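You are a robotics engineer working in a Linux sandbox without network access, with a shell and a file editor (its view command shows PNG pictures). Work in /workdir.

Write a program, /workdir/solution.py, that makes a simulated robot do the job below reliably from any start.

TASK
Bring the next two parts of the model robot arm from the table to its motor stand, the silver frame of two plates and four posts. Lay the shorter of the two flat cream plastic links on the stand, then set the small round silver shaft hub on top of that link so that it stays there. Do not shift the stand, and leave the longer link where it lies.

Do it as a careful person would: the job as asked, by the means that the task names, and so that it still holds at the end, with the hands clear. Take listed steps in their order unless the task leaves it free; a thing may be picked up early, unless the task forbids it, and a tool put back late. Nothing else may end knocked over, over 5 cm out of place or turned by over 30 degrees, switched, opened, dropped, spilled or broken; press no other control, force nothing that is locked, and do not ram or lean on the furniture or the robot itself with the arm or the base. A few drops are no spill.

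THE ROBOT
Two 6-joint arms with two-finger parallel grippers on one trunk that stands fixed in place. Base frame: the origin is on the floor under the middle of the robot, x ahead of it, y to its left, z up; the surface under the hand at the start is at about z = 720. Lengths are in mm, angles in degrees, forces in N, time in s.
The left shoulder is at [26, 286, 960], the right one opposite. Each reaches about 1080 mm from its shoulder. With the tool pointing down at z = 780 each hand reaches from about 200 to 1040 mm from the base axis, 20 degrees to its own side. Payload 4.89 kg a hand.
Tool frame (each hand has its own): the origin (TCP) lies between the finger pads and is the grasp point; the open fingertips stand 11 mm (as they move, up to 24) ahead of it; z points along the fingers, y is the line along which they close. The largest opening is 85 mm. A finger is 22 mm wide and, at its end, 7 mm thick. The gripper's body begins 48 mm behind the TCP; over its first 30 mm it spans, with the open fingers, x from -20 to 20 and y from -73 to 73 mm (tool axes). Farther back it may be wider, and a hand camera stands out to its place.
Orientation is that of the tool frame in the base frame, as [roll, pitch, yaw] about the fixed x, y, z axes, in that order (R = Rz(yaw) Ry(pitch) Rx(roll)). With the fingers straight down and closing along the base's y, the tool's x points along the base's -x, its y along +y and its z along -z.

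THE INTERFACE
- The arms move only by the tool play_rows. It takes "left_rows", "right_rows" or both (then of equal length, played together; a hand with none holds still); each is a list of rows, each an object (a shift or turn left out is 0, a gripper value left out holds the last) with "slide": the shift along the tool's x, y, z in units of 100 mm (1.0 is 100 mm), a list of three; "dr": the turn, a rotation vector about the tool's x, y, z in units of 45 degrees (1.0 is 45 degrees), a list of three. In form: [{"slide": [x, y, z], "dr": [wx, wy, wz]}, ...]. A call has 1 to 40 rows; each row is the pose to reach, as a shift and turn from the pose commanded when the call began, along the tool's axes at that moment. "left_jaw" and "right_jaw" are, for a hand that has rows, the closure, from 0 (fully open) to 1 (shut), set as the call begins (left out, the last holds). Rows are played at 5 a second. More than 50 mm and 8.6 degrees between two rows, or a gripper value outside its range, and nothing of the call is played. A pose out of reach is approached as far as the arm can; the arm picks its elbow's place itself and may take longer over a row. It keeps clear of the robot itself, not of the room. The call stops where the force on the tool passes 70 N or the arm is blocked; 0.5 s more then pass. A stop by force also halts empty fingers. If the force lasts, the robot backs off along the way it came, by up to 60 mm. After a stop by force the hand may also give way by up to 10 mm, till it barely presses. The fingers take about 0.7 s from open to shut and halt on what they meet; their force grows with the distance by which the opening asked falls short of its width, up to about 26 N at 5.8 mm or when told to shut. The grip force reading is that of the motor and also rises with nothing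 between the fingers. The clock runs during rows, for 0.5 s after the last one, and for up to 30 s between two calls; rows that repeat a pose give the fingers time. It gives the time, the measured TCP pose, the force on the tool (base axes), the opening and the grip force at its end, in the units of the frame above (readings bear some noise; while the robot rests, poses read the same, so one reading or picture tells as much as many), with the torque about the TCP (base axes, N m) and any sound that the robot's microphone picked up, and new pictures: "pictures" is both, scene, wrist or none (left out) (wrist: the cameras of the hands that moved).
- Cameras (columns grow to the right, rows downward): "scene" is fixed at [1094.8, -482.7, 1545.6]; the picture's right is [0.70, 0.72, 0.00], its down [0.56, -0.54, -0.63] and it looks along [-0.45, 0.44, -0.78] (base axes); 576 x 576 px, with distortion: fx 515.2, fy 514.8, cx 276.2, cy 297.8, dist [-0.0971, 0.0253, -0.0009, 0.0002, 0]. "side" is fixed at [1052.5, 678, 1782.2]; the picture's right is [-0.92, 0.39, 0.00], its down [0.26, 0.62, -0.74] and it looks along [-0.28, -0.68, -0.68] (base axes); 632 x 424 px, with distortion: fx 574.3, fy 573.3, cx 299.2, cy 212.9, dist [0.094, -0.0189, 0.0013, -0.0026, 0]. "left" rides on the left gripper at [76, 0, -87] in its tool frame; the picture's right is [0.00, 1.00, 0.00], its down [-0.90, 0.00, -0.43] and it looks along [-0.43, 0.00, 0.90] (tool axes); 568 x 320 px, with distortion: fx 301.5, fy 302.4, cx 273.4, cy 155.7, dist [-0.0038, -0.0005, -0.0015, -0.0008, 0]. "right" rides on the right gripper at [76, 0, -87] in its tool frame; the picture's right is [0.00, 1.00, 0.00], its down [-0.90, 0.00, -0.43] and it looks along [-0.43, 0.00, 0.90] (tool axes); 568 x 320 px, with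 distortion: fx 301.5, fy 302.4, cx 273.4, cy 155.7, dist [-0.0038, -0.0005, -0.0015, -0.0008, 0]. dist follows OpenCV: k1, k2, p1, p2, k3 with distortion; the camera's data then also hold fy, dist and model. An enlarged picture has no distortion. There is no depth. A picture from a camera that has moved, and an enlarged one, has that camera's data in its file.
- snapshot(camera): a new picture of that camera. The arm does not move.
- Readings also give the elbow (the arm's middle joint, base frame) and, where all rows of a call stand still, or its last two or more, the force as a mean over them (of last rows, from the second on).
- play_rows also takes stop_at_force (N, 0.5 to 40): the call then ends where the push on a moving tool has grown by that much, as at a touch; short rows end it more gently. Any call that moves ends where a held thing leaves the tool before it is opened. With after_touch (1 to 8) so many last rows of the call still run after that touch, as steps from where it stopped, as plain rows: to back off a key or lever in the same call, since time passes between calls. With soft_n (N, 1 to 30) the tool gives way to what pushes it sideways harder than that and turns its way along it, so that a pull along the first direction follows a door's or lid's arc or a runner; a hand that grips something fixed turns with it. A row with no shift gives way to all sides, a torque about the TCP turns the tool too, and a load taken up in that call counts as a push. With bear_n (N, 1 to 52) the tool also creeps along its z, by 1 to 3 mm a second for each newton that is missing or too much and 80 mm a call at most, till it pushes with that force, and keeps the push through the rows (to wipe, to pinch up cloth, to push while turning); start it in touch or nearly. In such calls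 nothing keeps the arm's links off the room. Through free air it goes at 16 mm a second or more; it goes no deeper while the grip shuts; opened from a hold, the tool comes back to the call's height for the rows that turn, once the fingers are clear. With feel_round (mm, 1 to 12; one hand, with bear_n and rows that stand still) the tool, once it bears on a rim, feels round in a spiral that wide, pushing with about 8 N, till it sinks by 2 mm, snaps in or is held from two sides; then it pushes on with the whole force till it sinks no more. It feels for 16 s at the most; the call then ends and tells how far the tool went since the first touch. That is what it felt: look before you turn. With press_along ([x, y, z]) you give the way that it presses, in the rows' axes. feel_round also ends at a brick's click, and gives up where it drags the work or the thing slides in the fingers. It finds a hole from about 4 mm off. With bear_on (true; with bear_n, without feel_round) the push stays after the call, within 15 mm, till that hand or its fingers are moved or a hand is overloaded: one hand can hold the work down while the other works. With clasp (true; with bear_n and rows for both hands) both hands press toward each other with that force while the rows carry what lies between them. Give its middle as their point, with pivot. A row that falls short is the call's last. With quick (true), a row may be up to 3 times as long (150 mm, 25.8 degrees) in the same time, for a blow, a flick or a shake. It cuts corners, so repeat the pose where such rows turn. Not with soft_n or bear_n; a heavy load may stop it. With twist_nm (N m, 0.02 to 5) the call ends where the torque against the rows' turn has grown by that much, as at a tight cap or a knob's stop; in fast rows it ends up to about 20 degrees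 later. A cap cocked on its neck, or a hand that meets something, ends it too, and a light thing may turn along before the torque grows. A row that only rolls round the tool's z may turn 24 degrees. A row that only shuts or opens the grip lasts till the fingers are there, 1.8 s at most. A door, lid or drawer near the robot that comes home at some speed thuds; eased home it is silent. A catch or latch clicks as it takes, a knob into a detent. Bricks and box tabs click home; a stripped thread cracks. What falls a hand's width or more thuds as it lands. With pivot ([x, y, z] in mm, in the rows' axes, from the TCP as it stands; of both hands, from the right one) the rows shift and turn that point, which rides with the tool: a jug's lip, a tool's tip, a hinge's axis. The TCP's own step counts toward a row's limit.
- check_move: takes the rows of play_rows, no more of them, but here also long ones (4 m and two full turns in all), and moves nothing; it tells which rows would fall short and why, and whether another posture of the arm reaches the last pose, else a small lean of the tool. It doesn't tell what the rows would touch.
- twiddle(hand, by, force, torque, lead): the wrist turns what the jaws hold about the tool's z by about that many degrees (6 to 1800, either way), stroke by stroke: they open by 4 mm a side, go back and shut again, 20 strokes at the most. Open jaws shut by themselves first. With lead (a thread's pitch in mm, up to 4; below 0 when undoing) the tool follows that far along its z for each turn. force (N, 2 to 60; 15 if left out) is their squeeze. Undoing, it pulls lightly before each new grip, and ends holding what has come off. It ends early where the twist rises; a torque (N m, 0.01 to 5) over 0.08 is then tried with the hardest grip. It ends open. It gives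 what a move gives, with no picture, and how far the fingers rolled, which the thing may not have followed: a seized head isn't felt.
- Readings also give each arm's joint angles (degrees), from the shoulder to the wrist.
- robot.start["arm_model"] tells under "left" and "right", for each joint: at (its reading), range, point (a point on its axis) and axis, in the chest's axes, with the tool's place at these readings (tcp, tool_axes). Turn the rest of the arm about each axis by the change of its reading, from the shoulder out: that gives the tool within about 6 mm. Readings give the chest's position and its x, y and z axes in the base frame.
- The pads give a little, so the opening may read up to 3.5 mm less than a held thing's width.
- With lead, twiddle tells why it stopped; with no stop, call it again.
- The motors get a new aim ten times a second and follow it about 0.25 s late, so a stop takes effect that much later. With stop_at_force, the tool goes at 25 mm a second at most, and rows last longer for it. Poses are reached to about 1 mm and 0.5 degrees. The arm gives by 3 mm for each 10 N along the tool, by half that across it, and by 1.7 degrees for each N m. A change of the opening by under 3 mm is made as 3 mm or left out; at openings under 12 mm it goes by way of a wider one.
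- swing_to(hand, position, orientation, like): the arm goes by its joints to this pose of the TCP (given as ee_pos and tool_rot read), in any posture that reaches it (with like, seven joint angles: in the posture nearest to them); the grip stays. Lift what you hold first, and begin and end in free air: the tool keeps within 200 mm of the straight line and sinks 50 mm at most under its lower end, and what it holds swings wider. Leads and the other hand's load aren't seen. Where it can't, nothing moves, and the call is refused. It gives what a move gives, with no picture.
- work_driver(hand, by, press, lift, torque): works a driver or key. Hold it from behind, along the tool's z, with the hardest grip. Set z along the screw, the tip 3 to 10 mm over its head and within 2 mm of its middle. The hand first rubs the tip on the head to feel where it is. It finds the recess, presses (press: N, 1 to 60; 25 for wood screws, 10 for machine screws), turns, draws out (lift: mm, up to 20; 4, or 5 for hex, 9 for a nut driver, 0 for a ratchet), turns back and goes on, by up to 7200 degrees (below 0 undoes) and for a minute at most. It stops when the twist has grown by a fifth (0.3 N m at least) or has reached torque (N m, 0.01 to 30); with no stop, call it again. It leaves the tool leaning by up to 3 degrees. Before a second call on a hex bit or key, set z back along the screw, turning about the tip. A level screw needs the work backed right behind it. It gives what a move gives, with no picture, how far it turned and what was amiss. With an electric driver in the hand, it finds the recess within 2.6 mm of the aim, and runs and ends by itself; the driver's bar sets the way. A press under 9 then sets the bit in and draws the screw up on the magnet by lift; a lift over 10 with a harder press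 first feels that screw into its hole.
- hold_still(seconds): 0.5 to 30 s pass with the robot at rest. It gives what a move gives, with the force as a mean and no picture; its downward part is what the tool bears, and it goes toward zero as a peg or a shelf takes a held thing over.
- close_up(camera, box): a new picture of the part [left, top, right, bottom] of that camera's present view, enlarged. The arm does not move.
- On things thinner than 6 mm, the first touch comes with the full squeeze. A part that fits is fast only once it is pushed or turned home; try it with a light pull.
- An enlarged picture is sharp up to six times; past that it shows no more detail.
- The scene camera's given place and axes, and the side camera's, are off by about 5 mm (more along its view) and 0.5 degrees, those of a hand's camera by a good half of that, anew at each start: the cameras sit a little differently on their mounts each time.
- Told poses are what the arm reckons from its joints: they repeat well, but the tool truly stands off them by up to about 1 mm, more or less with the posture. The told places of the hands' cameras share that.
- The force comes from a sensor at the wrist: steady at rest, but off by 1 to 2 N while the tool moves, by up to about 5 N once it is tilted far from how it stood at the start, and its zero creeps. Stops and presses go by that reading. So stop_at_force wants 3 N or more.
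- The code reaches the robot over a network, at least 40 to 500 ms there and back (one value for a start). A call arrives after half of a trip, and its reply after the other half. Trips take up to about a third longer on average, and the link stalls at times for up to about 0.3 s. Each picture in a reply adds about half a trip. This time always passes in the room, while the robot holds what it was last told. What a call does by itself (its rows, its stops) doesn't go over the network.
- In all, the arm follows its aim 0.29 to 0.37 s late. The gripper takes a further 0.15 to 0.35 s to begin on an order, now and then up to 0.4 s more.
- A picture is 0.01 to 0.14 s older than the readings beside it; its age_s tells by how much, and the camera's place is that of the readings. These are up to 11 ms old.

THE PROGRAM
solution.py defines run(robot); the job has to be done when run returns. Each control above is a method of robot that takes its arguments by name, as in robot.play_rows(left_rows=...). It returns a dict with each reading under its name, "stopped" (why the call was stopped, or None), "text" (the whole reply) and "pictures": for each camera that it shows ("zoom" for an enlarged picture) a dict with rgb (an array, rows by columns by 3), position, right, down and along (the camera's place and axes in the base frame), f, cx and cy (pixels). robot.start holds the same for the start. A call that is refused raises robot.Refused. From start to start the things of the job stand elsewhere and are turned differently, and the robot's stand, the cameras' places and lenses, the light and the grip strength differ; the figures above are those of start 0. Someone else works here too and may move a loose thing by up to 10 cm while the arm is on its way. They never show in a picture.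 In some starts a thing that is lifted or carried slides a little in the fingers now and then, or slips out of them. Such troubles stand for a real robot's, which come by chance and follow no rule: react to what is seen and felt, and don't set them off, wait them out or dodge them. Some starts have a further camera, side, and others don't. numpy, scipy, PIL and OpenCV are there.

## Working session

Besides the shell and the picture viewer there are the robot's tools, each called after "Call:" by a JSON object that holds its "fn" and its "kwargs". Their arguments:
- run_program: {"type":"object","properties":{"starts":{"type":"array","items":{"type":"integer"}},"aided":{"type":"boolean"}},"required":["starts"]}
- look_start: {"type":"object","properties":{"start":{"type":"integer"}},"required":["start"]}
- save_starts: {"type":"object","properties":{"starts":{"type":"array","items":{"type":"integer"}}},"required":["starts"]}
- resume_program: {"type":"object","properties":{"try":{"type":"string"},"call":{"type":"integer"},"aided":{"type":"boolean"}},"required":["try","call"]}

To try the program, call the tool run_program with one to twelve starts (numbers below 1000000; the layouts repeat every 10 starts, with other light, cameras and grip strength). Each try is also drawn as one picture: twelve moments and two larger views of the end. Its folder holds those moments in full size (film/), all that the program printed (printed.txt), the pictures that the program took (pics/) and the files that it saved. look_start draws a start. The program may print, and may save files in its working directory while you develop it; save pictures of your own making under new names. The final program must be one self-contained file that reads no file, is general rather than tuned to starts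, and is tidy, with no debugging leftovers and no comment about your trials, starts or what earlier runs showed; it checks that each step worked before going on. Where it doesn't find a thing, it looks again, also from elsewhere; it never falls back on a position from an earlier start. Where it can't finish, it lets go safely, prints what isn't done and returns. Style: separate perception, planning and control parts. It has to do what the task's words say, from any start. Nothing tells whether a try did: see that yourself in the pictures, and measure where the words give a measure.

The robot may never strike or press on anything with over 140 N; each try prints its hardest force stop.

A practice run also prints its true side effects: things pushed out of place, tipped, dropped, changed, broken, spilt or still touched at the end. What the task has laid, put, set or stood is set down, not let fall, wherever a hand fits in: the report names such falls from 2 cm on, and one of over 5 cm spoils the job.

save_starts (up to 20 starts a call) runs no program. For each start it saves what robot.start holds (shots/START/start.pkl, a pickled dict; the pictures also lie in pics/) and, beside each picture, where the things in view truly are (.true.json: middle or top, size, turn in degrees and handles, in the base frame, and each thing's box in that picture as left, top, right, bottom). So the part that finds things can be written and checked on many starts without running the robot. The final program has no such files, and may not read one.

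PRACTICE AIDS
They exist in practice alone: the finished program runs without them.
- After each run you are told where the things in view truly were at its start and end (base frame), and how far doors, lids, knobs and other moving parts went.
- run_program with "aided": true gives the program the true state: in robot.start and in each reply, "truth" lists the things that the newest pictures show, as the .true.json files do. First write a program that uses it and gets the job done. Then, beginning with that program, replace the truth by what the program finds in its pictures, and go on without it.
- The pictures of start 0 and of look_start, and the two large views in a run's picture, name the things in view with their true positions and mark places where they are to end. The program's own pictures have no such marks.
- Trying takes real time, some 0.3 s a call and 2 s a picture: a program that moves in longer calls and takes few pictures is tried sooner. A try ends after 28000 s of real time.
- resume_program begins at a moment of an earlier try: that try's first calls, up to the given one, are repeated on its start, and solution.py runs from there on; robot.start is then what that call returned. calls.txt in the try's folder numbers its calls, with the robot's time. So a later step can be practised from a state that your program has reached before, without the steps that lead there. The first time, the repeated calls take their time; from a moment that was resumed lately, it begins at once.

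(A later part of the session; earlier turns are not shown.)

View /workdir/tmp/scene_a.png

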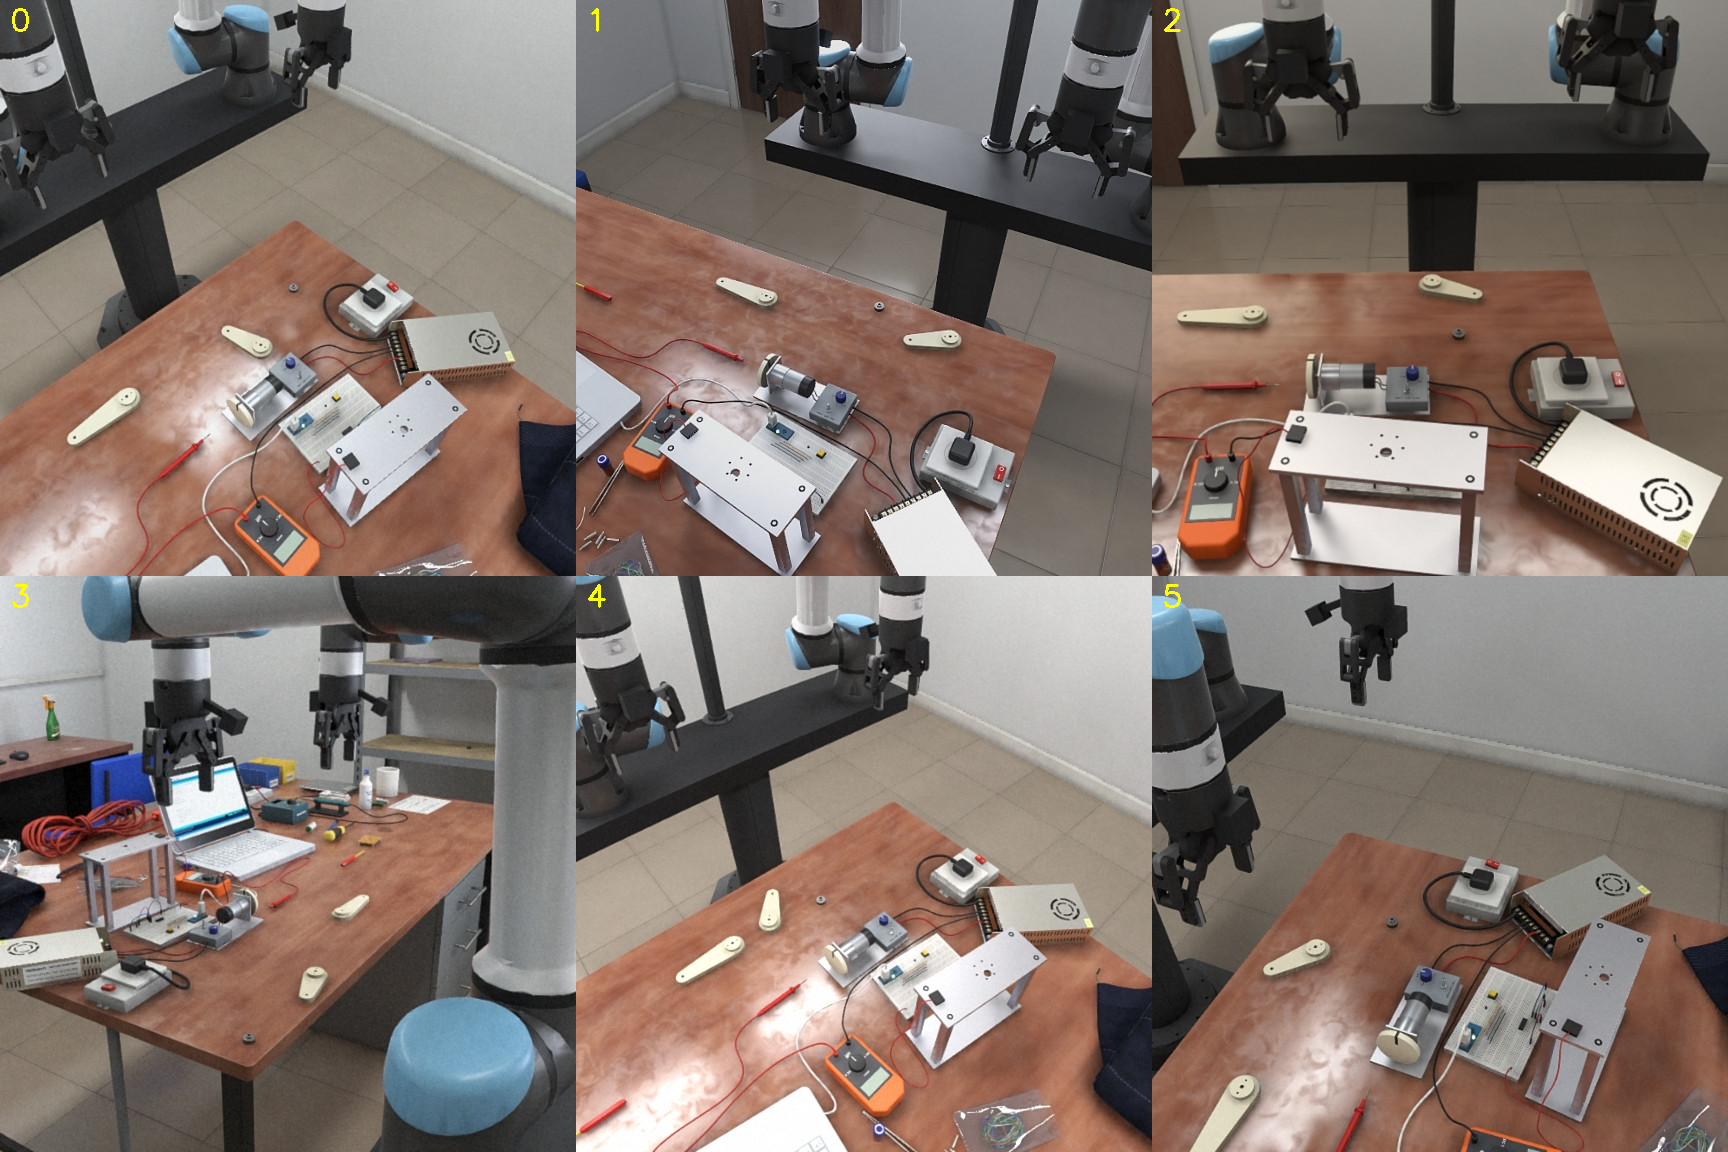

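View /workdir/tmp/scene_b.png

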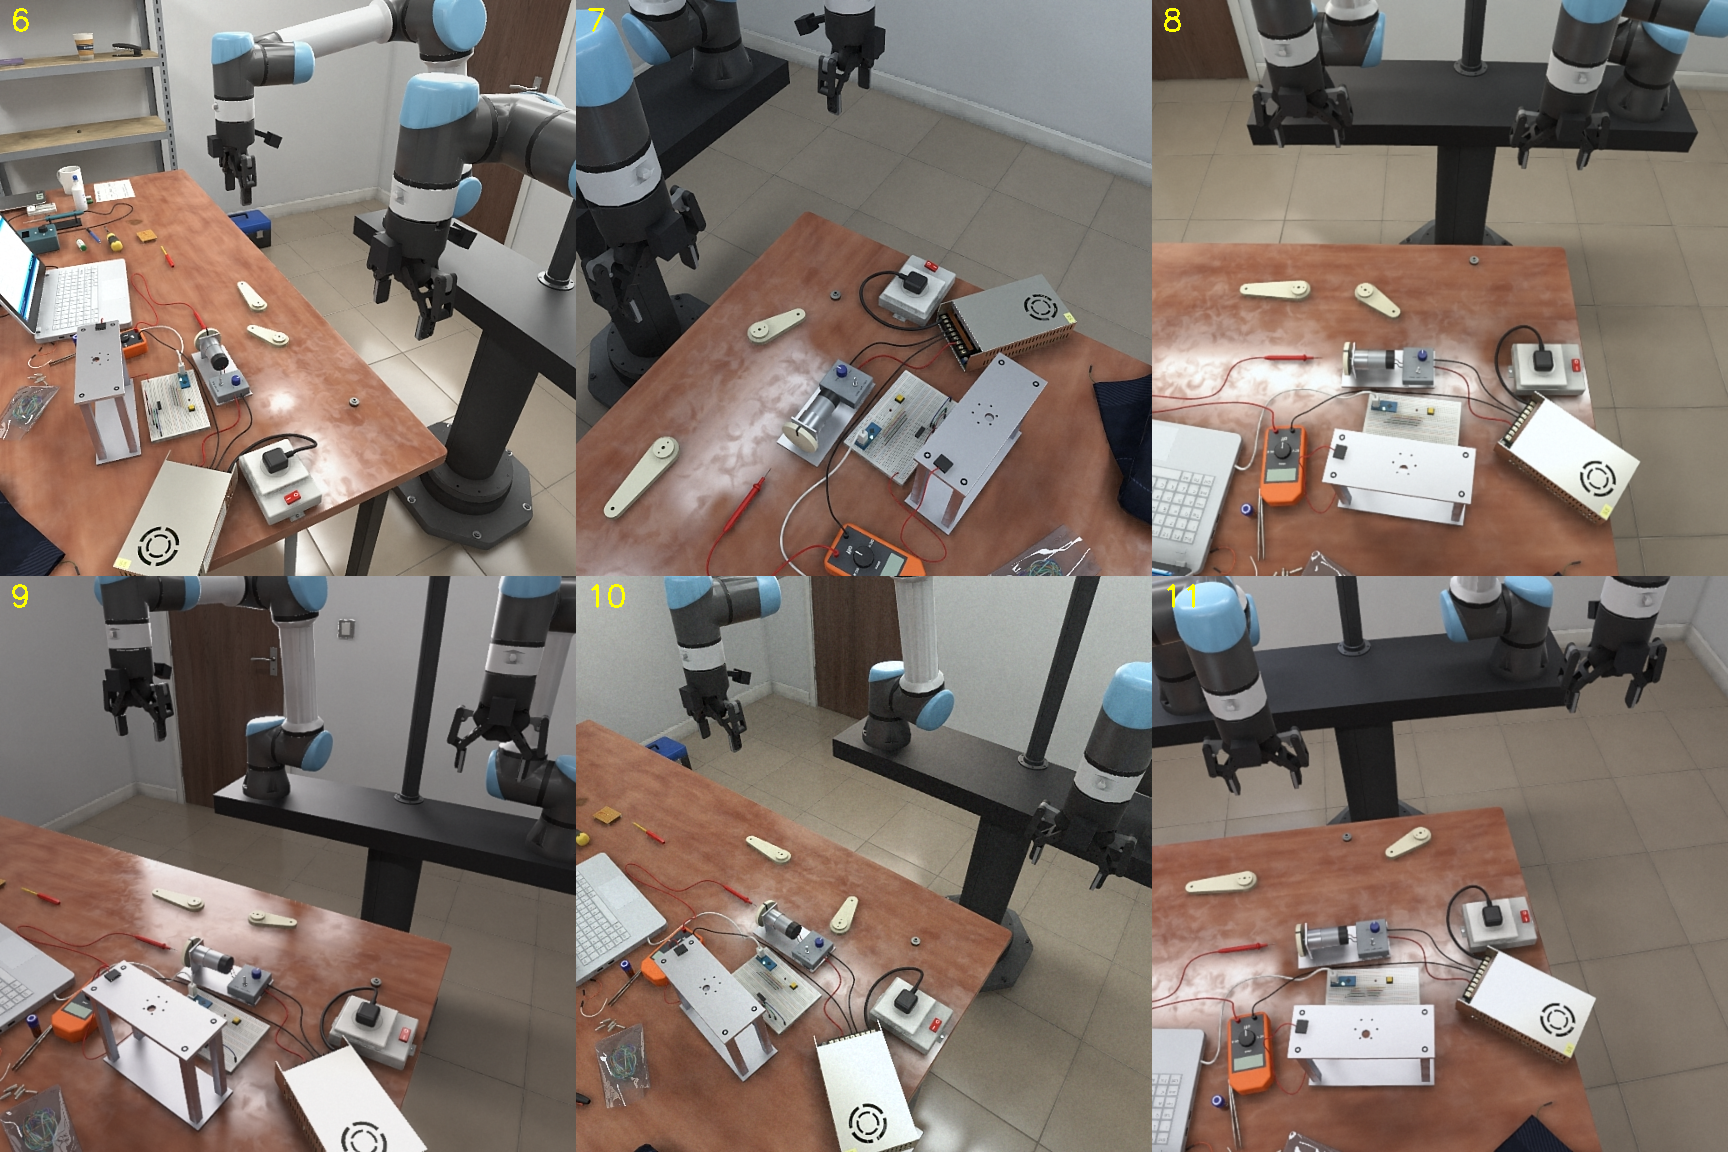

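```bash
cd /workdir; cat > tmp/kin.py <<'EOF'
import numpy as np, pickle
from scipy.spatial.transform import Rotation as Rot
class Arm:
    def __init__(s,start,hand):
        m=start['arm_model'][hand]
        idx=[i for i,a in enumerate(m['axis']) if np.linalg.norm(a)>0.5]
        s.idx=idx
        C=np.array(start['chest axes'],float).T; c=np.array(start['chest position'],float)
        s.q0=np.array(m['at'])[idx]; s.lim=np.array(m['range'])[idx]
        s.ax=np.array([C@np.array(m['axis'][i])/np.linalg.norm(m['axis'][i]) for i in idx]); s.pt=np.array([c+C@m['point'][i] for i in idx])
        s.p0=c+C@m['tcp']; s.R0=Rot.from_matrix(C@np.array(m['tool_axes']).T).as_matrix()
    def fk(s,q):
        R=np.eye(3); t=np.zeros(3); A=[];P=[]
        for a,p,d in zip(s.ax,s.pt,np.radians(q-s.q0)):
            A.append(R@a);P.append(R@p+t)
            K=np.array([[0,-a[2],a[1]],[a[2],0,-a[0]],[-a[1],a[0],0]])
            Ri=np.eye(3)+np.sin(d)*K+(1-np.cos(d))*K@K
            t=t+R@(p-Ri@p); R=R@Ri
        return R@s.p0+t,R@s.R0,np.array(A),np.array(P)
    def ik(s,p,R,q):
        q=np.array(q,float)
        for i in range(80):
            pp,RR,A,P=s.fk(q)
            e=np.r_[p-pp,300*Rot.from_matrix(R@RR.T).as_rotvec()]
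            if np.linalg.norm(e)<0.05: return q
            J=np.vstack([np.cross(A,pp-P).T,300*A.T])
            d=np.degrees(np.linalg.solve(J.T@J+25*np.eye(6),J.T@e))
            q=q+d*min(1,15/np.abs(d).max())
        return None
def toolR(az,tilt,flip=True):
    a,t=np.radians([az,tilt]); h=np.array([np.cos(a),np.sin(a),0]); up=np.array([0,0,1.])
    z=h*np.sin(t)-up*np.cos(t); x=h*np.cos(t)+up*np.sin(t)
    if not flip: x=-x
    return np.c_[x,np.cross(z,x),z]
EOF
cd tmp; python3 -c "
from kin import *
d=pickle.load(open('../shots/0/start.pkl','rb'))
a=Arm(d,'right')
np.set_printoptions(precision=0,suppress=True)
for P in [(947,-146),(997,-146),(997,-96),(997,-46),(1047,-146),(1047,-46)]:
  print(P)
  for az in (0,20,30,40,50,60,70,82):
    row=[]
    for tilt in (0,10,20,25,30,35,40,45,50,55,60):
      q=a.ik(np.array([*P,905.]),toolR(az,tilt),[10,50,0+50,100,90,-150])
      row.append('   -    ' if q is None else '%3d/%4d'%(abs(q[2]),q[5]))
    print('  az',az,' '.join(row))
"

```

```text
(947, -146)
  az 0    -      25/-170  44/-170  50/-170  55/-171  59/-171  63/-171  66/-172  68/-172  69/-173  70/-174
  az 20    -      26/-191  45/-191  51/-191  57/-191  61/-190  65/-190  68/-189  70/-189  72/-188  73/-187
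  az 30    -      25/-201  44/-201  51/-201  56/-201  61/-200  64/-199  67/-198  70/-197  71/-196  72/-194
  az 40    -      24/-212  43/-212  49/-212  54/-211  59/-211  63/-210  66/-208  68/-206  69/-204  70/-202
  az 50    -      21/-222  40/-223  46/-222  51/-222  56/-221  59/-220  62/-219  65/-217  66/-215  67/-212
  az 60    -      17/-232  36/-233  42/-233  47/-233  51/-233  55/-232  58/-231  60/-229  62/-227  62/-224
  az 70    -      11/-243  30/-244  36/-244  41/-245  45/-245  48/-245  51/-244  54/-243  55/-242  57/-240
  az 82    -        -      20/-257  26/-258  31/-259  34/-260  37/-260  40/-261  42/-262  44/-262  45/-263
(997, -146)
  az 0    -        -      19/-171  31/-171  38/-171  44/-171  49/-172  52/-172  55/-173  56/-173  57/-174
  az 20    -        -      22/-191  33/-191  41/-191  47/-191  51/-190  55/-190  58/-189  59/-188  60/-187
  az 30    -        -      20/-202  32/-202  40/-201  46/-200  50/-200  54/-199  57/-197  58/-196  59/-194
  az 40    -        -      17/-212  29/-212  37/-211  43/-211  48/-210  51/-208  54/-207  56/-204  57/-202
  az 50    -        -       7/-223  24/-223  32/-222  39/-222  44/-220  47/-219  50/-217  52/-215  53/-212
  az 60    -        -        -      14/-234  25/-233  32/-233  37/-232  41/-231  44/-229  46/-227  47/-224
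  az 70    -        -        -        -      11/-245  21/-245  27/-245  32/-244  35/-243  38/-242  39/-239
  az 82    -        -        -        -        -        -        -       3/-261  13/-261  18/-262  21/-262
(997, -96)
  az 0    -        -        -      20/-168  30/-168  37/-169  42/-169  46/-170  49/-170  51/-171  52/-172
  az 20    -        -       4/-188  25/-188  34/-188  41/-188  46/-187  50/-187  53/-186  55/-186  56/-185
  az 30    -        -        -      24/-199  33/-198  40/-198  45/-197  49/-196  52/-195  54/-193  55/-192
  az 40    -        -        -      20/-209  31/-208  38/-208  43/-207  47/-205  50/-204  52/-202  53/-199
  az 50    -        -        -      13/-219  26/-219  33/-218  39/-217  43/-216  46/-214  48/-211  49/-208
  az 60    -        -        -        -      17/-230  26/-229  32/-228  37/-227  40/-225  42/-223  43/-220
  az 70    -        -        -        -        -      12/-241  21/-241  27/-240  31/-239  34/-237  35/-234
  az 82    -        -        -        -        -        -        -        -        -      11/-256  16/-256
(997, -46)
  az 0    -        -        -        -      17/-166  27/-166  34/-167  38/-167  41/-168  43/-169  44/-170
  az 20    -        -        -       7/-185  24/-185  33/-185  39/-185  44/-185  47/-184  49/-184  50/-183
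  az 30    -        -        -       6/-196  24/-195  33/-195  39/-194  43/-193  47/-192  49/-191  50/-190
  az 40    -        -        -        -      21/-205  30/-205  37/-204  41/-202  45/-201  47/-199  48/-197
  az 50    -        -        -        -      14/-216  25/-215  32/-214  37/-213  41/-211  43/-208  44/-206
  az 60    -        -        -        -        -      16/-226  25/-225  31/-224  35/-222  37/-219  38/-216
  az 70    -        -        -        -        -        -       9/-237  19/-236  24/-234  28/-232  29/-229
  az 82    -        -        -        -        -        -        -        -        -        -        -    
(1047, -146)
  az 0    -        -        -        -        -      20/-172  29/-172  34/-173  38/-173  40/-174  42/-174
  az 20    -        -        -        -      10/-191  24/-191  32/-190  37/-190  41/-189  44/-188  45/-187
  az 30    -        -        -        -       5/-201  22/-201  30/-200  36/-199  40/-197  42/-196  44/-194
  az 40    -        -        -        -        -      17/-211  26/-210  32/-208  36/-207  39/-205  40/-202
  az 50    -        -        -        -        -        -      18/-221  25/-219  30/-217  32/-215  34/-212
  az 60    -        -        -        -        -        -        -      10/-231  18/-229  22/-227  24/-224
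  az 70    -        -        -        -        -        -        -        -        -        -        -    
  az 82    -        -        -        -        -        -        -        -        -        -        -    
(1047, -46)
  az 0    -        -        -        -        -        -        -       4/-168  16/-169  20/-170  23/-171
  az 20    -        -        -        -        -        -       6/-185  20/-185  26/-185  30/-184  32/-184
  az 30    -        -        -        -        -        -       3/-195  19/-194  25/-193  29/-191  31/-190
  az 40    -        -        -        -        -        -        -      13/-203  21/-201  25/-199  27/-197
  az 50    -        -        -        -        -        -        -        -      11/-211  17/-209  19/-206
  az 60    -        -        -        -        -        -        -        -        -        -        -    
  az 70    -        -        -        -        -        -        -        -        -        -        -    
  az 82    -        -        -        -        -        -        -        -        -        -        -    
```

```bash
cd /workdir; cat > solution.py <<'EOF'
import numpy as np, pickle
from scipy.spatial.transform import Rotation as Rot
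def toolR(az,tilt,flip=True):
    a,t=np.radians([az,tilt]); h=np.array([np.cos(a),np.sin(a),0]); up=np.array([0,0,1.])
    z=h*np.sin(t)-up*np.cos(t); x=h*np.cos(t)+up*np.sin(t)
    if not flip: x=-x
    return np.c_[x,np.cross(z,x),z]
def run(robot):
    st={'r':robot.start}
    log=[]
    def pose():
        r=st['r']; return np.array(r['right_ee_pos']),Rot.from_euler('xyz',r['right_tool_rot'],degrees=True).as_matrix()
    def go(p,R,**kw):
        p0,R0=pose(); d=R0.T@(np.array(p)-p0); w=Rot.from_matrix(R0.T@R).as_rotvec()*180/np.pi
        n=int(max(1,np.ceil(np.linalg.norm(d)/40),np.ceil(np.linalg.norm(w)/8)))
        rows=[{'slide':(d*k/n/100).tolist(),'dr':(w*k/n/45).tolist()} for k in range(1,n+1)]
        st['r']=r=robot.play_rows(right_rows=rows,**kw); print(r['text']); log.append(r); return r
    T={t['name']:t for t in robot.start['truth']}
    print(T)
    L=np.array(T['short link']['centre']); H=np.array(T['shaft hub']['centre']); S=np.array(T['motor stand']['centre'])
    r=go(L+[0,0,80],toolR(0,0,False),pictures='wrist')
    log.append(robot.close_up(camera='right',box=[180,40,380,240]))
    r=go(H+[0,0,60],toolR(0,0,False),pictures='wrist')
    log.append(robot.close_up(camera='right',box=[225,100,325,200]))
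    go(H+[0,0,200],toolR(0,0,False))
    go([650,-150,1000],toolR(-90,0,False))
    go([650,-150,1000],toolR(45,35))
    r=go(S+[-20,-20,200],toolR(45,35),pictures='both')
    log.append(robot.close_up(camera='right',box=[100,0,450,260]))
    r=go(S+[0,0,120],toolR(45,35),pictures='both',right_jaw=0.6)
    r=go(S+[0,0,120],toolR(45,35),pictures='both',right_jaw=1)
    pickle.dump(log,open('log.pkl','wb'))
EOF
```

```text
(no output)
```

Call:
{"fn": "run_program", "kwargs": {"starts": [0], "aided": true}}

```text
start 0: the program ran to its end; ended at 22 s after 11 calls; force stops 0; side effects: none; picture: runs/002_start0/film.png
truly, at the start (base frame, mm): short link middle [653.0, -132.0, 728.0], turned -164.0 degrees; motor stand middle [997.0, -146.0, 799.0], turned -98.0 degrees; shaft hub middle [622.0, 30.0, 726.0], turned 55.0 degrees; power supply plug middle [775.0, 98.0, 757.0], turned -90.0 degrees; left outlet box switch middle [776.0, 162.0, 750.0], turned to 10.0 degrees (shut -10.0, open 10.0); long link middle [600.0, -421.0, 728.0], turned -90.0 degrees; power supply cord middle [749.0, 53.0, 735.0]; printed wheel middle [772.0, -252.0, 760.0], turned to 0.0 degrees (shut 0.0, open 360.0)
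truly, at the end (base frame, mm): short link middle [653.0, -132.0, 728.0], turned -164.0 degrees; motor stand middle [997.0, -146.0, 799.0], turned -98.0 degrees; shaft hub middle [622.0, 30.0, 726.0], turned 55.0 degrees; wire connector middle [980.0, -230.0, 881.0], turned -102.0 degrees; looped jumper middle [933.0, -143.0, 749.0], turned -96.0 degrees; looped jumper middle [932.0, -110.0, 747.0], turned -96.0 degrees; looped jumper middle [929.0, -101.0, 741.0], turned -96.0 degrees; red supply wire middle [975.0, -271.0, 770.0]; looped jumper middle [925.0, -90.0, 743.0], turned -96.0 degrees; link wire middle [882.0, -154.0, 731.0], turned -96.0 degrees; link wire middle [877.0, -149.0, 731.0], turned -96.0 degrees; link wire middle [873.0, -144.0, 731.0], turned -96.0 degrees; breadboard middle [885.0, -135.0, 730.0], turned -96.0 degrees; link wire middle [868.0, -139.0, 731.0], turned -96.0 degrees; USB plug middle [848.0, -197.0, 752.0], turned -96.0 degrees; black meter lead middle [840.0, -160.0, 732.0]
truly, parts that move: left outlet box switch turns from -10 (shut) to 10 (open) degrees: 10 at the start, 10 to 10 on the way, 10 at the end; printed wheel turns from 0 (shut) to 360 (open) degrees: 0 at the start, 0 to 0 on the way, 0 at the end; speed knob turns from 0 (shut) to 270 (open) degrees: 0 at the start, 0 to 0 on the way, 0 at the end; direction switch turns from -25 (shut) to 25 (open) degrees: -0 at the start, -0 to -0 on the way, -0 at the end; test button slides from 0 (shut) to 2 (open) mm: -0 at the start, -0 to -0 on the way, -0 at the end
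.0
right_joint angles: [4.3, 12.5, 0.0, 112.3, 153.0, 68.0, 144.9]
right_elbow: [150.9, -406.0, 1374.9]
right joints allow a turn about the tool's z of: [30.0, -320.0]
chest position: [0.2, -0.0, 959.9]
chest axes: [[1.0, 0.0, 0.0], [0.0, 1.0, 0.0001], [0.0, -0.0001, 1.0]]
time_s: 17.5
left_ee_pos: [537.3, 160.7, 1085.7]
left_tool_rot: [180.0, 0.0, -180.0]
left_ft_force: [-0.3, -0.5, 0.1]
left_moment: [0.08, -0.03, 0.0]
left_opening: 85.1
left_gripper_force: 0.2
left_joint angles: [14.2, 5.1, 0.0, 93.0, 98.2, 90.0, 14.3]
left_elbow: [94.9, 404.0, 1382.9]
right_ee_pos: [977.7, -166.5, 998.7]
right_tool_rot: [179.8, -34.7, 45.0]
right_ft_force: [0.3, -1.6, -2.4]
right_moment: [0.29, -0.11, 0.11]
right_opening: 85.1
right_gripper_force: 0.0
right_joint angles: [1.6, 54.5, 0.0, 43.5, 124.8, 67.1, 142.2]
right_elbow: [406.0, -403.0, 1207.1]
right joints allow a turn about the tool's z of: [30.0, -310.0]
chest position: [0.3, 0.1, 959.9]
chest axes: [[1.0, 0.0, -0.0001], [0.0, 1.0, -0.0001], [0.0001, 0.0001, 1.0]]
time_s: 20.2
left_ee_pos: [537.1, 160.7, 1085.7]
left_tool_rot: [180.0, 0.0, -180.0]
left_ft_force: [-0.3, -0.3, -0.1]
left_moment: [0.04, -0.04, -0.01]
left_opening: 85.1
left_gripper_force: 0.1
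left_joint angles: [14.2, 5.1, 0.0, 93.0, 98.2, 90.0, 14.3]
left_elbow: [94.9, 404.0, 1382.9]
right_ee_pos: [997.3, -145.4, 919.3]
right_tool_rot: [-180.0, -35.4, 44.9]
right_ft_force: [0.2, -1.2, -2.5]
right_moment: [0.26, -0.11, 0.09]
right_opening: 34.4
right_gripper_force: 0.0
right_joint angles: [2.8, 62.1, 0.0, 41.1, 131.0, 67.2, 143.7]
right_elbow: [435.1, -393.8, 1158.9]
right joints allow a turn about the tool's z of: [30.0, -310.0]
chest position: [0.2, -0.0, 959.9]
chest axes: [[1.0, 0.0, 0.0], [0.0, 1.0, 0.0], [0.0, 0.0, 1.0]]
time_s: 22.1
left_ee_pos: [537.1, 160.5, 1085.7]
left_tool_rot: [180.0, 0.0, -180.0]
left_ft_force: [-0.6, -0.7, 0.2]
left_moment: [0.1, -0.09, 0.0]
left_opening: 85.1
left_gripper_force: 0.2
left_joint angles: [14.2, 5.2, 0.0, 93.0, 98.2, 90.0, 14.3]
left_elbow: [94.9, 404.0, 1382.9]
right_ee_pos: [996.7, -146.1, 919.3]
right_tool_rot: [180.0, -34.9, 44.9]
right_ft_force: [0.4, -1.4, -1.7]
right_moment: [0.23, -0.05, 0.1]
right_opening: 0.0
right_gripper_force: 20.9
right_joint angles: [2.9, 62.0, 0.0, 40.8, 130.3, 67.5, 143.5]
right_elbow: [435.1, -393.8, 1158.9]
right joints allow a turn about the tool's z of: [30.0, -310.0]
chest position: [0.2, -0.0, 959.9]
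chest axes: [[1.0, 0.0, 0.0], [0.0, 1.0, 0.0], [0.0, 0.0, 1.0]]
```

```bash
cd /workdir; ls -R runs/002_start0; cat runs/002_start0/calls.txt; head -60 runs/002_start0/printed.txt; cat runs/002_start0/pics/*zoom*.json
```

```text
runs/002_start0:
calls.txt
film
film.png
log.pkl
pics
printed.txt
solution.py

runs/002_start0/film:
00_0s.png
01_6s.png
02_6s.png
03_12s.png
04_12s.png
05_18s.png
06_18s.png
07_20s.png
08_20s.png
09_22s.png
10_22s.png
11_22s.png

runs/002_start0/pics:
000_left.json
000_left.png
000_right.json
000_right.png
000_scene.json
000_scene.png
000_side.json
000_side.png
001_right.json
001_right.png
002_zoom.json
002_zoom.png
003_right.json
003_right.png
005_zoom.json
005_zoom.png
010_right.json
010_right.png
010_scene.json
010_scene.png
011_zoom.json
011_zoom.png
012_right.json
012_right.png
012_scene.json
012_scene.png
013_right.json
013_right.png
013_scene.json
013_scene.png
1 3.6 s play_rows
2 4.0 s close_up
3 6.0 s play_rows
4 6.3 s close_up
5 9.0 s play_rows
6 12.3 s play_rows
7 14.8 s play_rows
8 17.5 s play_rows
9 18.0 s close_up
10 20.2 s play_rows
11 22.1 s play_rows
{'short link': {'name': 'short link', 'centre': [653.0, -132.0, 728.0], 'size': [110.0, 44.0, 17.0], 'yaw': -164.0, 'tilt': 0, 'foot_top_z': [720.0, 737.0]}, 'motor stand': {'name': 'motor stand', 'centre': [997.0, -146.0, 799.0], 'size': [203.0, 77.0, 159.0], 'yaw': -98.0, 'tilt': 0, 'foot_top_z': [720.0, 879.0]}, 'shaft hub': {'name': 'shaft hub', 'centre': [622.0, 30.0, 726.0], 'size': [20.0, 20.0, 12.0], 'yaw': 55.0, 'tilt': 0, 'foot_top_z': [720.0, 732.0]}, 'power supply plug': {'name': 'power supply plug', 'centre': [775.0, 98.0, 757.0], 'size': [34.0, 36.0, 41.0], 'yaw': -90.0, 'tilt': 0, 'foot_top_z': [736.0, 777.0]}, 'left outlet box switch': {'name': 'left outlet box switch',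 'centre': [776.0, 162.0, 750.0], 'handles': [[776.0, 162.0, 753.0]], 'moves': 'turns', 'axis': [0.0, 1.0, 0.0], 'pivot': [775.0, 162.0, 747.0], 'now': 10.0, 'shut_open': [-10.0, 10.0]}, 'long link': {'name': 'long link', 'centre': [600.0, -421.0, 728.0], 'size': [145.0, 44.0, 17.0], 'yaw': -90.0, 'tilt': 0, 'foot_top_z': [720.0, 737.0]}, 'power supply cord': {'name': 'power supply cord', 'centre': [749.0, 53.0, 735.0], 'corners': [[846.0, 69.0, 740.0], [698.0, 88.0, 749.0], [688.0, 55.0, 728.0], [809.0, 33.0, 726.0]], 'top_z': 770.0}, 'printed wheel': {'name': 'printed wheel', 'centre': [772.0, -252.0, 760.0], 'moves': 'turns', 'axis': [0.0, -1.0, 0.0], 'pivot': [772.0, -250.0, 760.0], 'now': 0.0, 'shut_open': [0.0, 360.0]}}
time_s: 3.6
left_ee_pos: [537.1, 160.6, 1085.7]
left_tool_rot: [180.0, 0.0, -180.0]
left_ft_force: [-0.1, -0.9, 0.2]
left_moment: [0.12, -0.01, 0.01]
left_opening: 85.1
left_gripper_force: 0.1
left_joint angles: [14.2, 5.2, 0.0, 93.0, 98.2, 90.0, 14.3]
left_elbow: [94.9, 404.0, 1382.9]
right_ee_pos: [653.2, -132.2, 808.3]
right_tool_rot: [-180.0, 0.0, 180.0]
right_ft_force: [0.2, -0.4, -0.3]
right_moment: [0.04, 0.02, 0.01]
right_opening: 85.1
right_gripper_force: 0.0
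right_joint angles: [14.2, 35.7, 0.0, 94.9, 130.6, 90.0, 14.2]
right_elbow: [298.9, -353.1, 1305.0]
right joints allow a turn about the tool's z of: [160.0, -190.0]
chest position: [0.2, -0.0, 959.9]
chest axes: [[1.0, 0.0, 0.0], [0.0, 1.0, 0.0], [0.0, 0.0, 1.0]]
time_s: 6.0
left_ee_pos: [537.1, 160.6, 1085.7]
left_tool_rot: [180.0, 0.0, -180.0]
left_ft_force: [0.4, -0.2, -0.2]
left_moment: [0.02, 0.09, -0.01]
left_opening: 85.1
left_gripper_force: 0.0
left_joint angles: [14.3, 5.2, 0.0, 93.0, 98.2, 90.0, 14.3]
left_elbow: [94.9, 404.0, 1382.9]
right_ee_pos: [622.2, 29.6, 785.6]
right_tool_rot: [-179.9, 0.0, 180.0]
right_ft_force: [0.2, 0.0, 0.0]
right_moment: [0.01, 0.02, 0.01]
right_opening: 85.1
right_gripper_force: 0.0
right_joint angles: [28.0, 44.1, 0.0, 83.2, 127.2, 90.1, 28.0]
right_elbow: [318.1, -275.1, 1265.0]
right joints allow a turn about the tool's z of: [140.0, -200.0]
chest position: [0.2, -0.0, 959.9]
chest axes: [[1.0, 0.0001, 0.0], [-0.0001, 1.0, 0.0], [0.0, 0.0, 1.0]]
time_s: 9.0
left_ee_pos: [537.1, 160.6, 1085.7]
left_tool_rot: [180.0, 0.0, -180.0]
left_ft_force: [0.0, -0.1, -0.2]
left_moment: [0.02, 0.02, 0.0]
left_opening: 85.1
left_gripper_force: 0.1
left_joint angles: [14.2, 5.1, 0.0, 93.0, 98.2, 90.0, 14.3]
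left_elbow: [94.9, 404.0, 1382.9]
right_ee_pos: [622.0, 31.2, 925.4]
right_tool_rot: [-180.0, 0.0, 180.0]
right_ft_force: [0.1, -0.5, -0.1]
right_moment: [0.07, 0.01, 0.0]
right_opening: 85.1
right_gripper_force: 0.1
right_joint angles: [28.0, 34.8, 0.0, 76.4, 111.2, 90.0, 28.1]
right_elbow: [270.9, -299.9, 1309.1]
right joints allow a turn about the tool's z of: [140.0, -200.0]
chest position: [0.2, -0.0, 959.9]
{"position": [576.3, -132.5, 895.6], "right": [-0.0015, 1.0, 0.0001], "down": [0.903, 0.0013, 0.4298], "along": [0.4298, 0.0007, -0.903], "f": 482.0, "cx": 273.1, "cy": 184.2, "age_s": 0.071}{"position": [545.1, 29.0, 872.8], "right": [-0.0011, 1.0, -0.0], "down": [0.903, 0.001, 0.4296], "along": [0.4296, 0.0005, -0.903], "f": 964.4, "cx": 278.6, "cy": 177.5, "age_s": 0.082}{"position": [986.0, -157.2, 1114.6], "right": [0.7051, -0.7091, 0.0037], "down": [-0.6996, -0.6963, -0.1606], "along": [0.1164, 0.1106, -0.9871], "f": 370.2, "cx": 281.6, "cy": 190.6, "age_s": 0.085}
```

View /workdir/runs/002_start0/film.png

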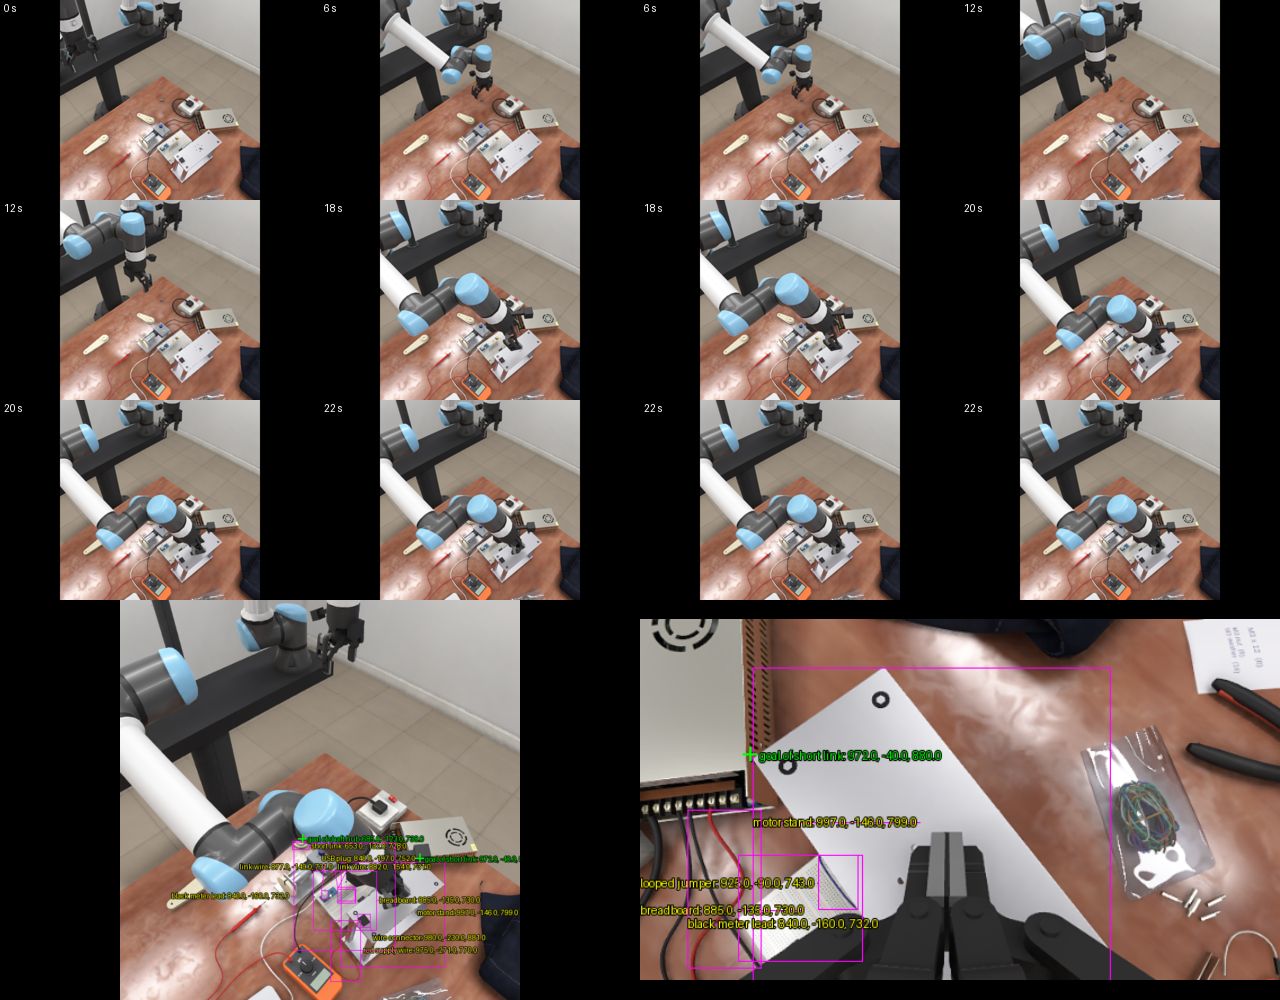

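```bash
cd /workdir; python3 -c "
import cv2,numpy as np
p='runs/002_start0/pics/'
ims=[cv2.imread(p+n+'.png') for n in ['001_right','002_zoom','003_right','005_zoom','010_right','011_zoom','012_right','013_right']]
print([i.shape for i in ims])
ims=[cv2.resize(i,None,fx=1.4,fy=1.4,interpolation=cv2.INTER_CUBIC) for i in ims]
cv2.imwrite('tmp/a.png',np.vstack([np.hstack(ims[i:i+2]) for i in (0,2)]))
cv2.imwrite('tmp/b.png',np.vstack([np.hstack(ims[i:i+2]) for i in (4,6)]))
"
```

```text
[(320, 568, 3), (319, 568, 3), (320, 568, 3), (319, 568, 3), (320, 568, 3), (319, 568, 3), (320, 568, 3), (320, 568, 3)]Traceback (most recent call last):
  File "<string>", line 7, in <module>
    cv2.imwrite('tmp/a.png',np.vstack([np.hstack(ims[i:i+2]) for i in (0,2)]))
                                       ~~~~~~~~~^^^^^^^^^^^^
    return _nx.concatenate(arrs, 1, dtype=dtype, casting=casting)
           ~~~~~~~~~~~~~~~^^^^^^^^^^^^^^^^^^^^^^^^^^^^^^^^^^^^^^^
ValueError: all the input array dimensions except for the concatenation axis must match exactly, but along dimension 0, the array at index 0 has size 448 and the array at index 1 has size 447
```

View /workdir/tmp/a.png

```text
The path /workdir/tmp/a.png does not exist. Please provide a valid path.
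```

View /workdir/tmp/b.png

```text
The path /workdir/tmp/b.png does not exist. Please provide a valid path.
```

```bash
cd /workdir; cat > tmp/sheet.py <<'EOF'
import cv2,numpy as np,sys
def sheet(ims,out,cols=2,w=795,h=448,labels=None):
    T=[]
    for k,i in enumerate(ims):
        s=min(w/i.shape[1],h/i.shape[0]); j=cv2.resize(i,None,fx=s,fy=s,interpolation=cv2.INTER_CUBIC if s>1 else cv2.INTER_AREA)
        t=np.zeros((h,w,3),np.uint8); j=j[:h,:w]; t[:j.shape[0],:j.shape[1]]=j
        if labels: cv2.putText(t,str(labels[k]),(4,16),0,0.55,(0,255,255),2)
        T.append(t)
    while len(T)%cols: T.append(np.zeros((h,w,3),np.uint8))
    cv2.imwrite(out,np.vstack([np.hstack(T[i:i+cols]) for i in range(0,len(T),cols)]))
if __name__=='__main__':
    out,cols,w,h=sys.argv[1],*map(int,sys.argv[2:5])
    fs=sys.argv[5:]
    sheet([cv2.imread(f) for f in fs],out,cols,w,h,[f.split('/')[1][-9:]+' '+f.split('/')[-1][:-4] for f in fs])
EOF
p=runs/002_start0/pics; python3 tmp/sheet.py tmp/a.png 2 795 448 $p/001_right.png $p/002_zoom.png $p/003_right.png $p/005_zoom.png;  python3 tmp/sheet.py tmp/b.png 2 795 448 $p/010_right.png $p/011_zoom.png $p/012_right.png $p/013_right.png
```

```text
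(no output)
```

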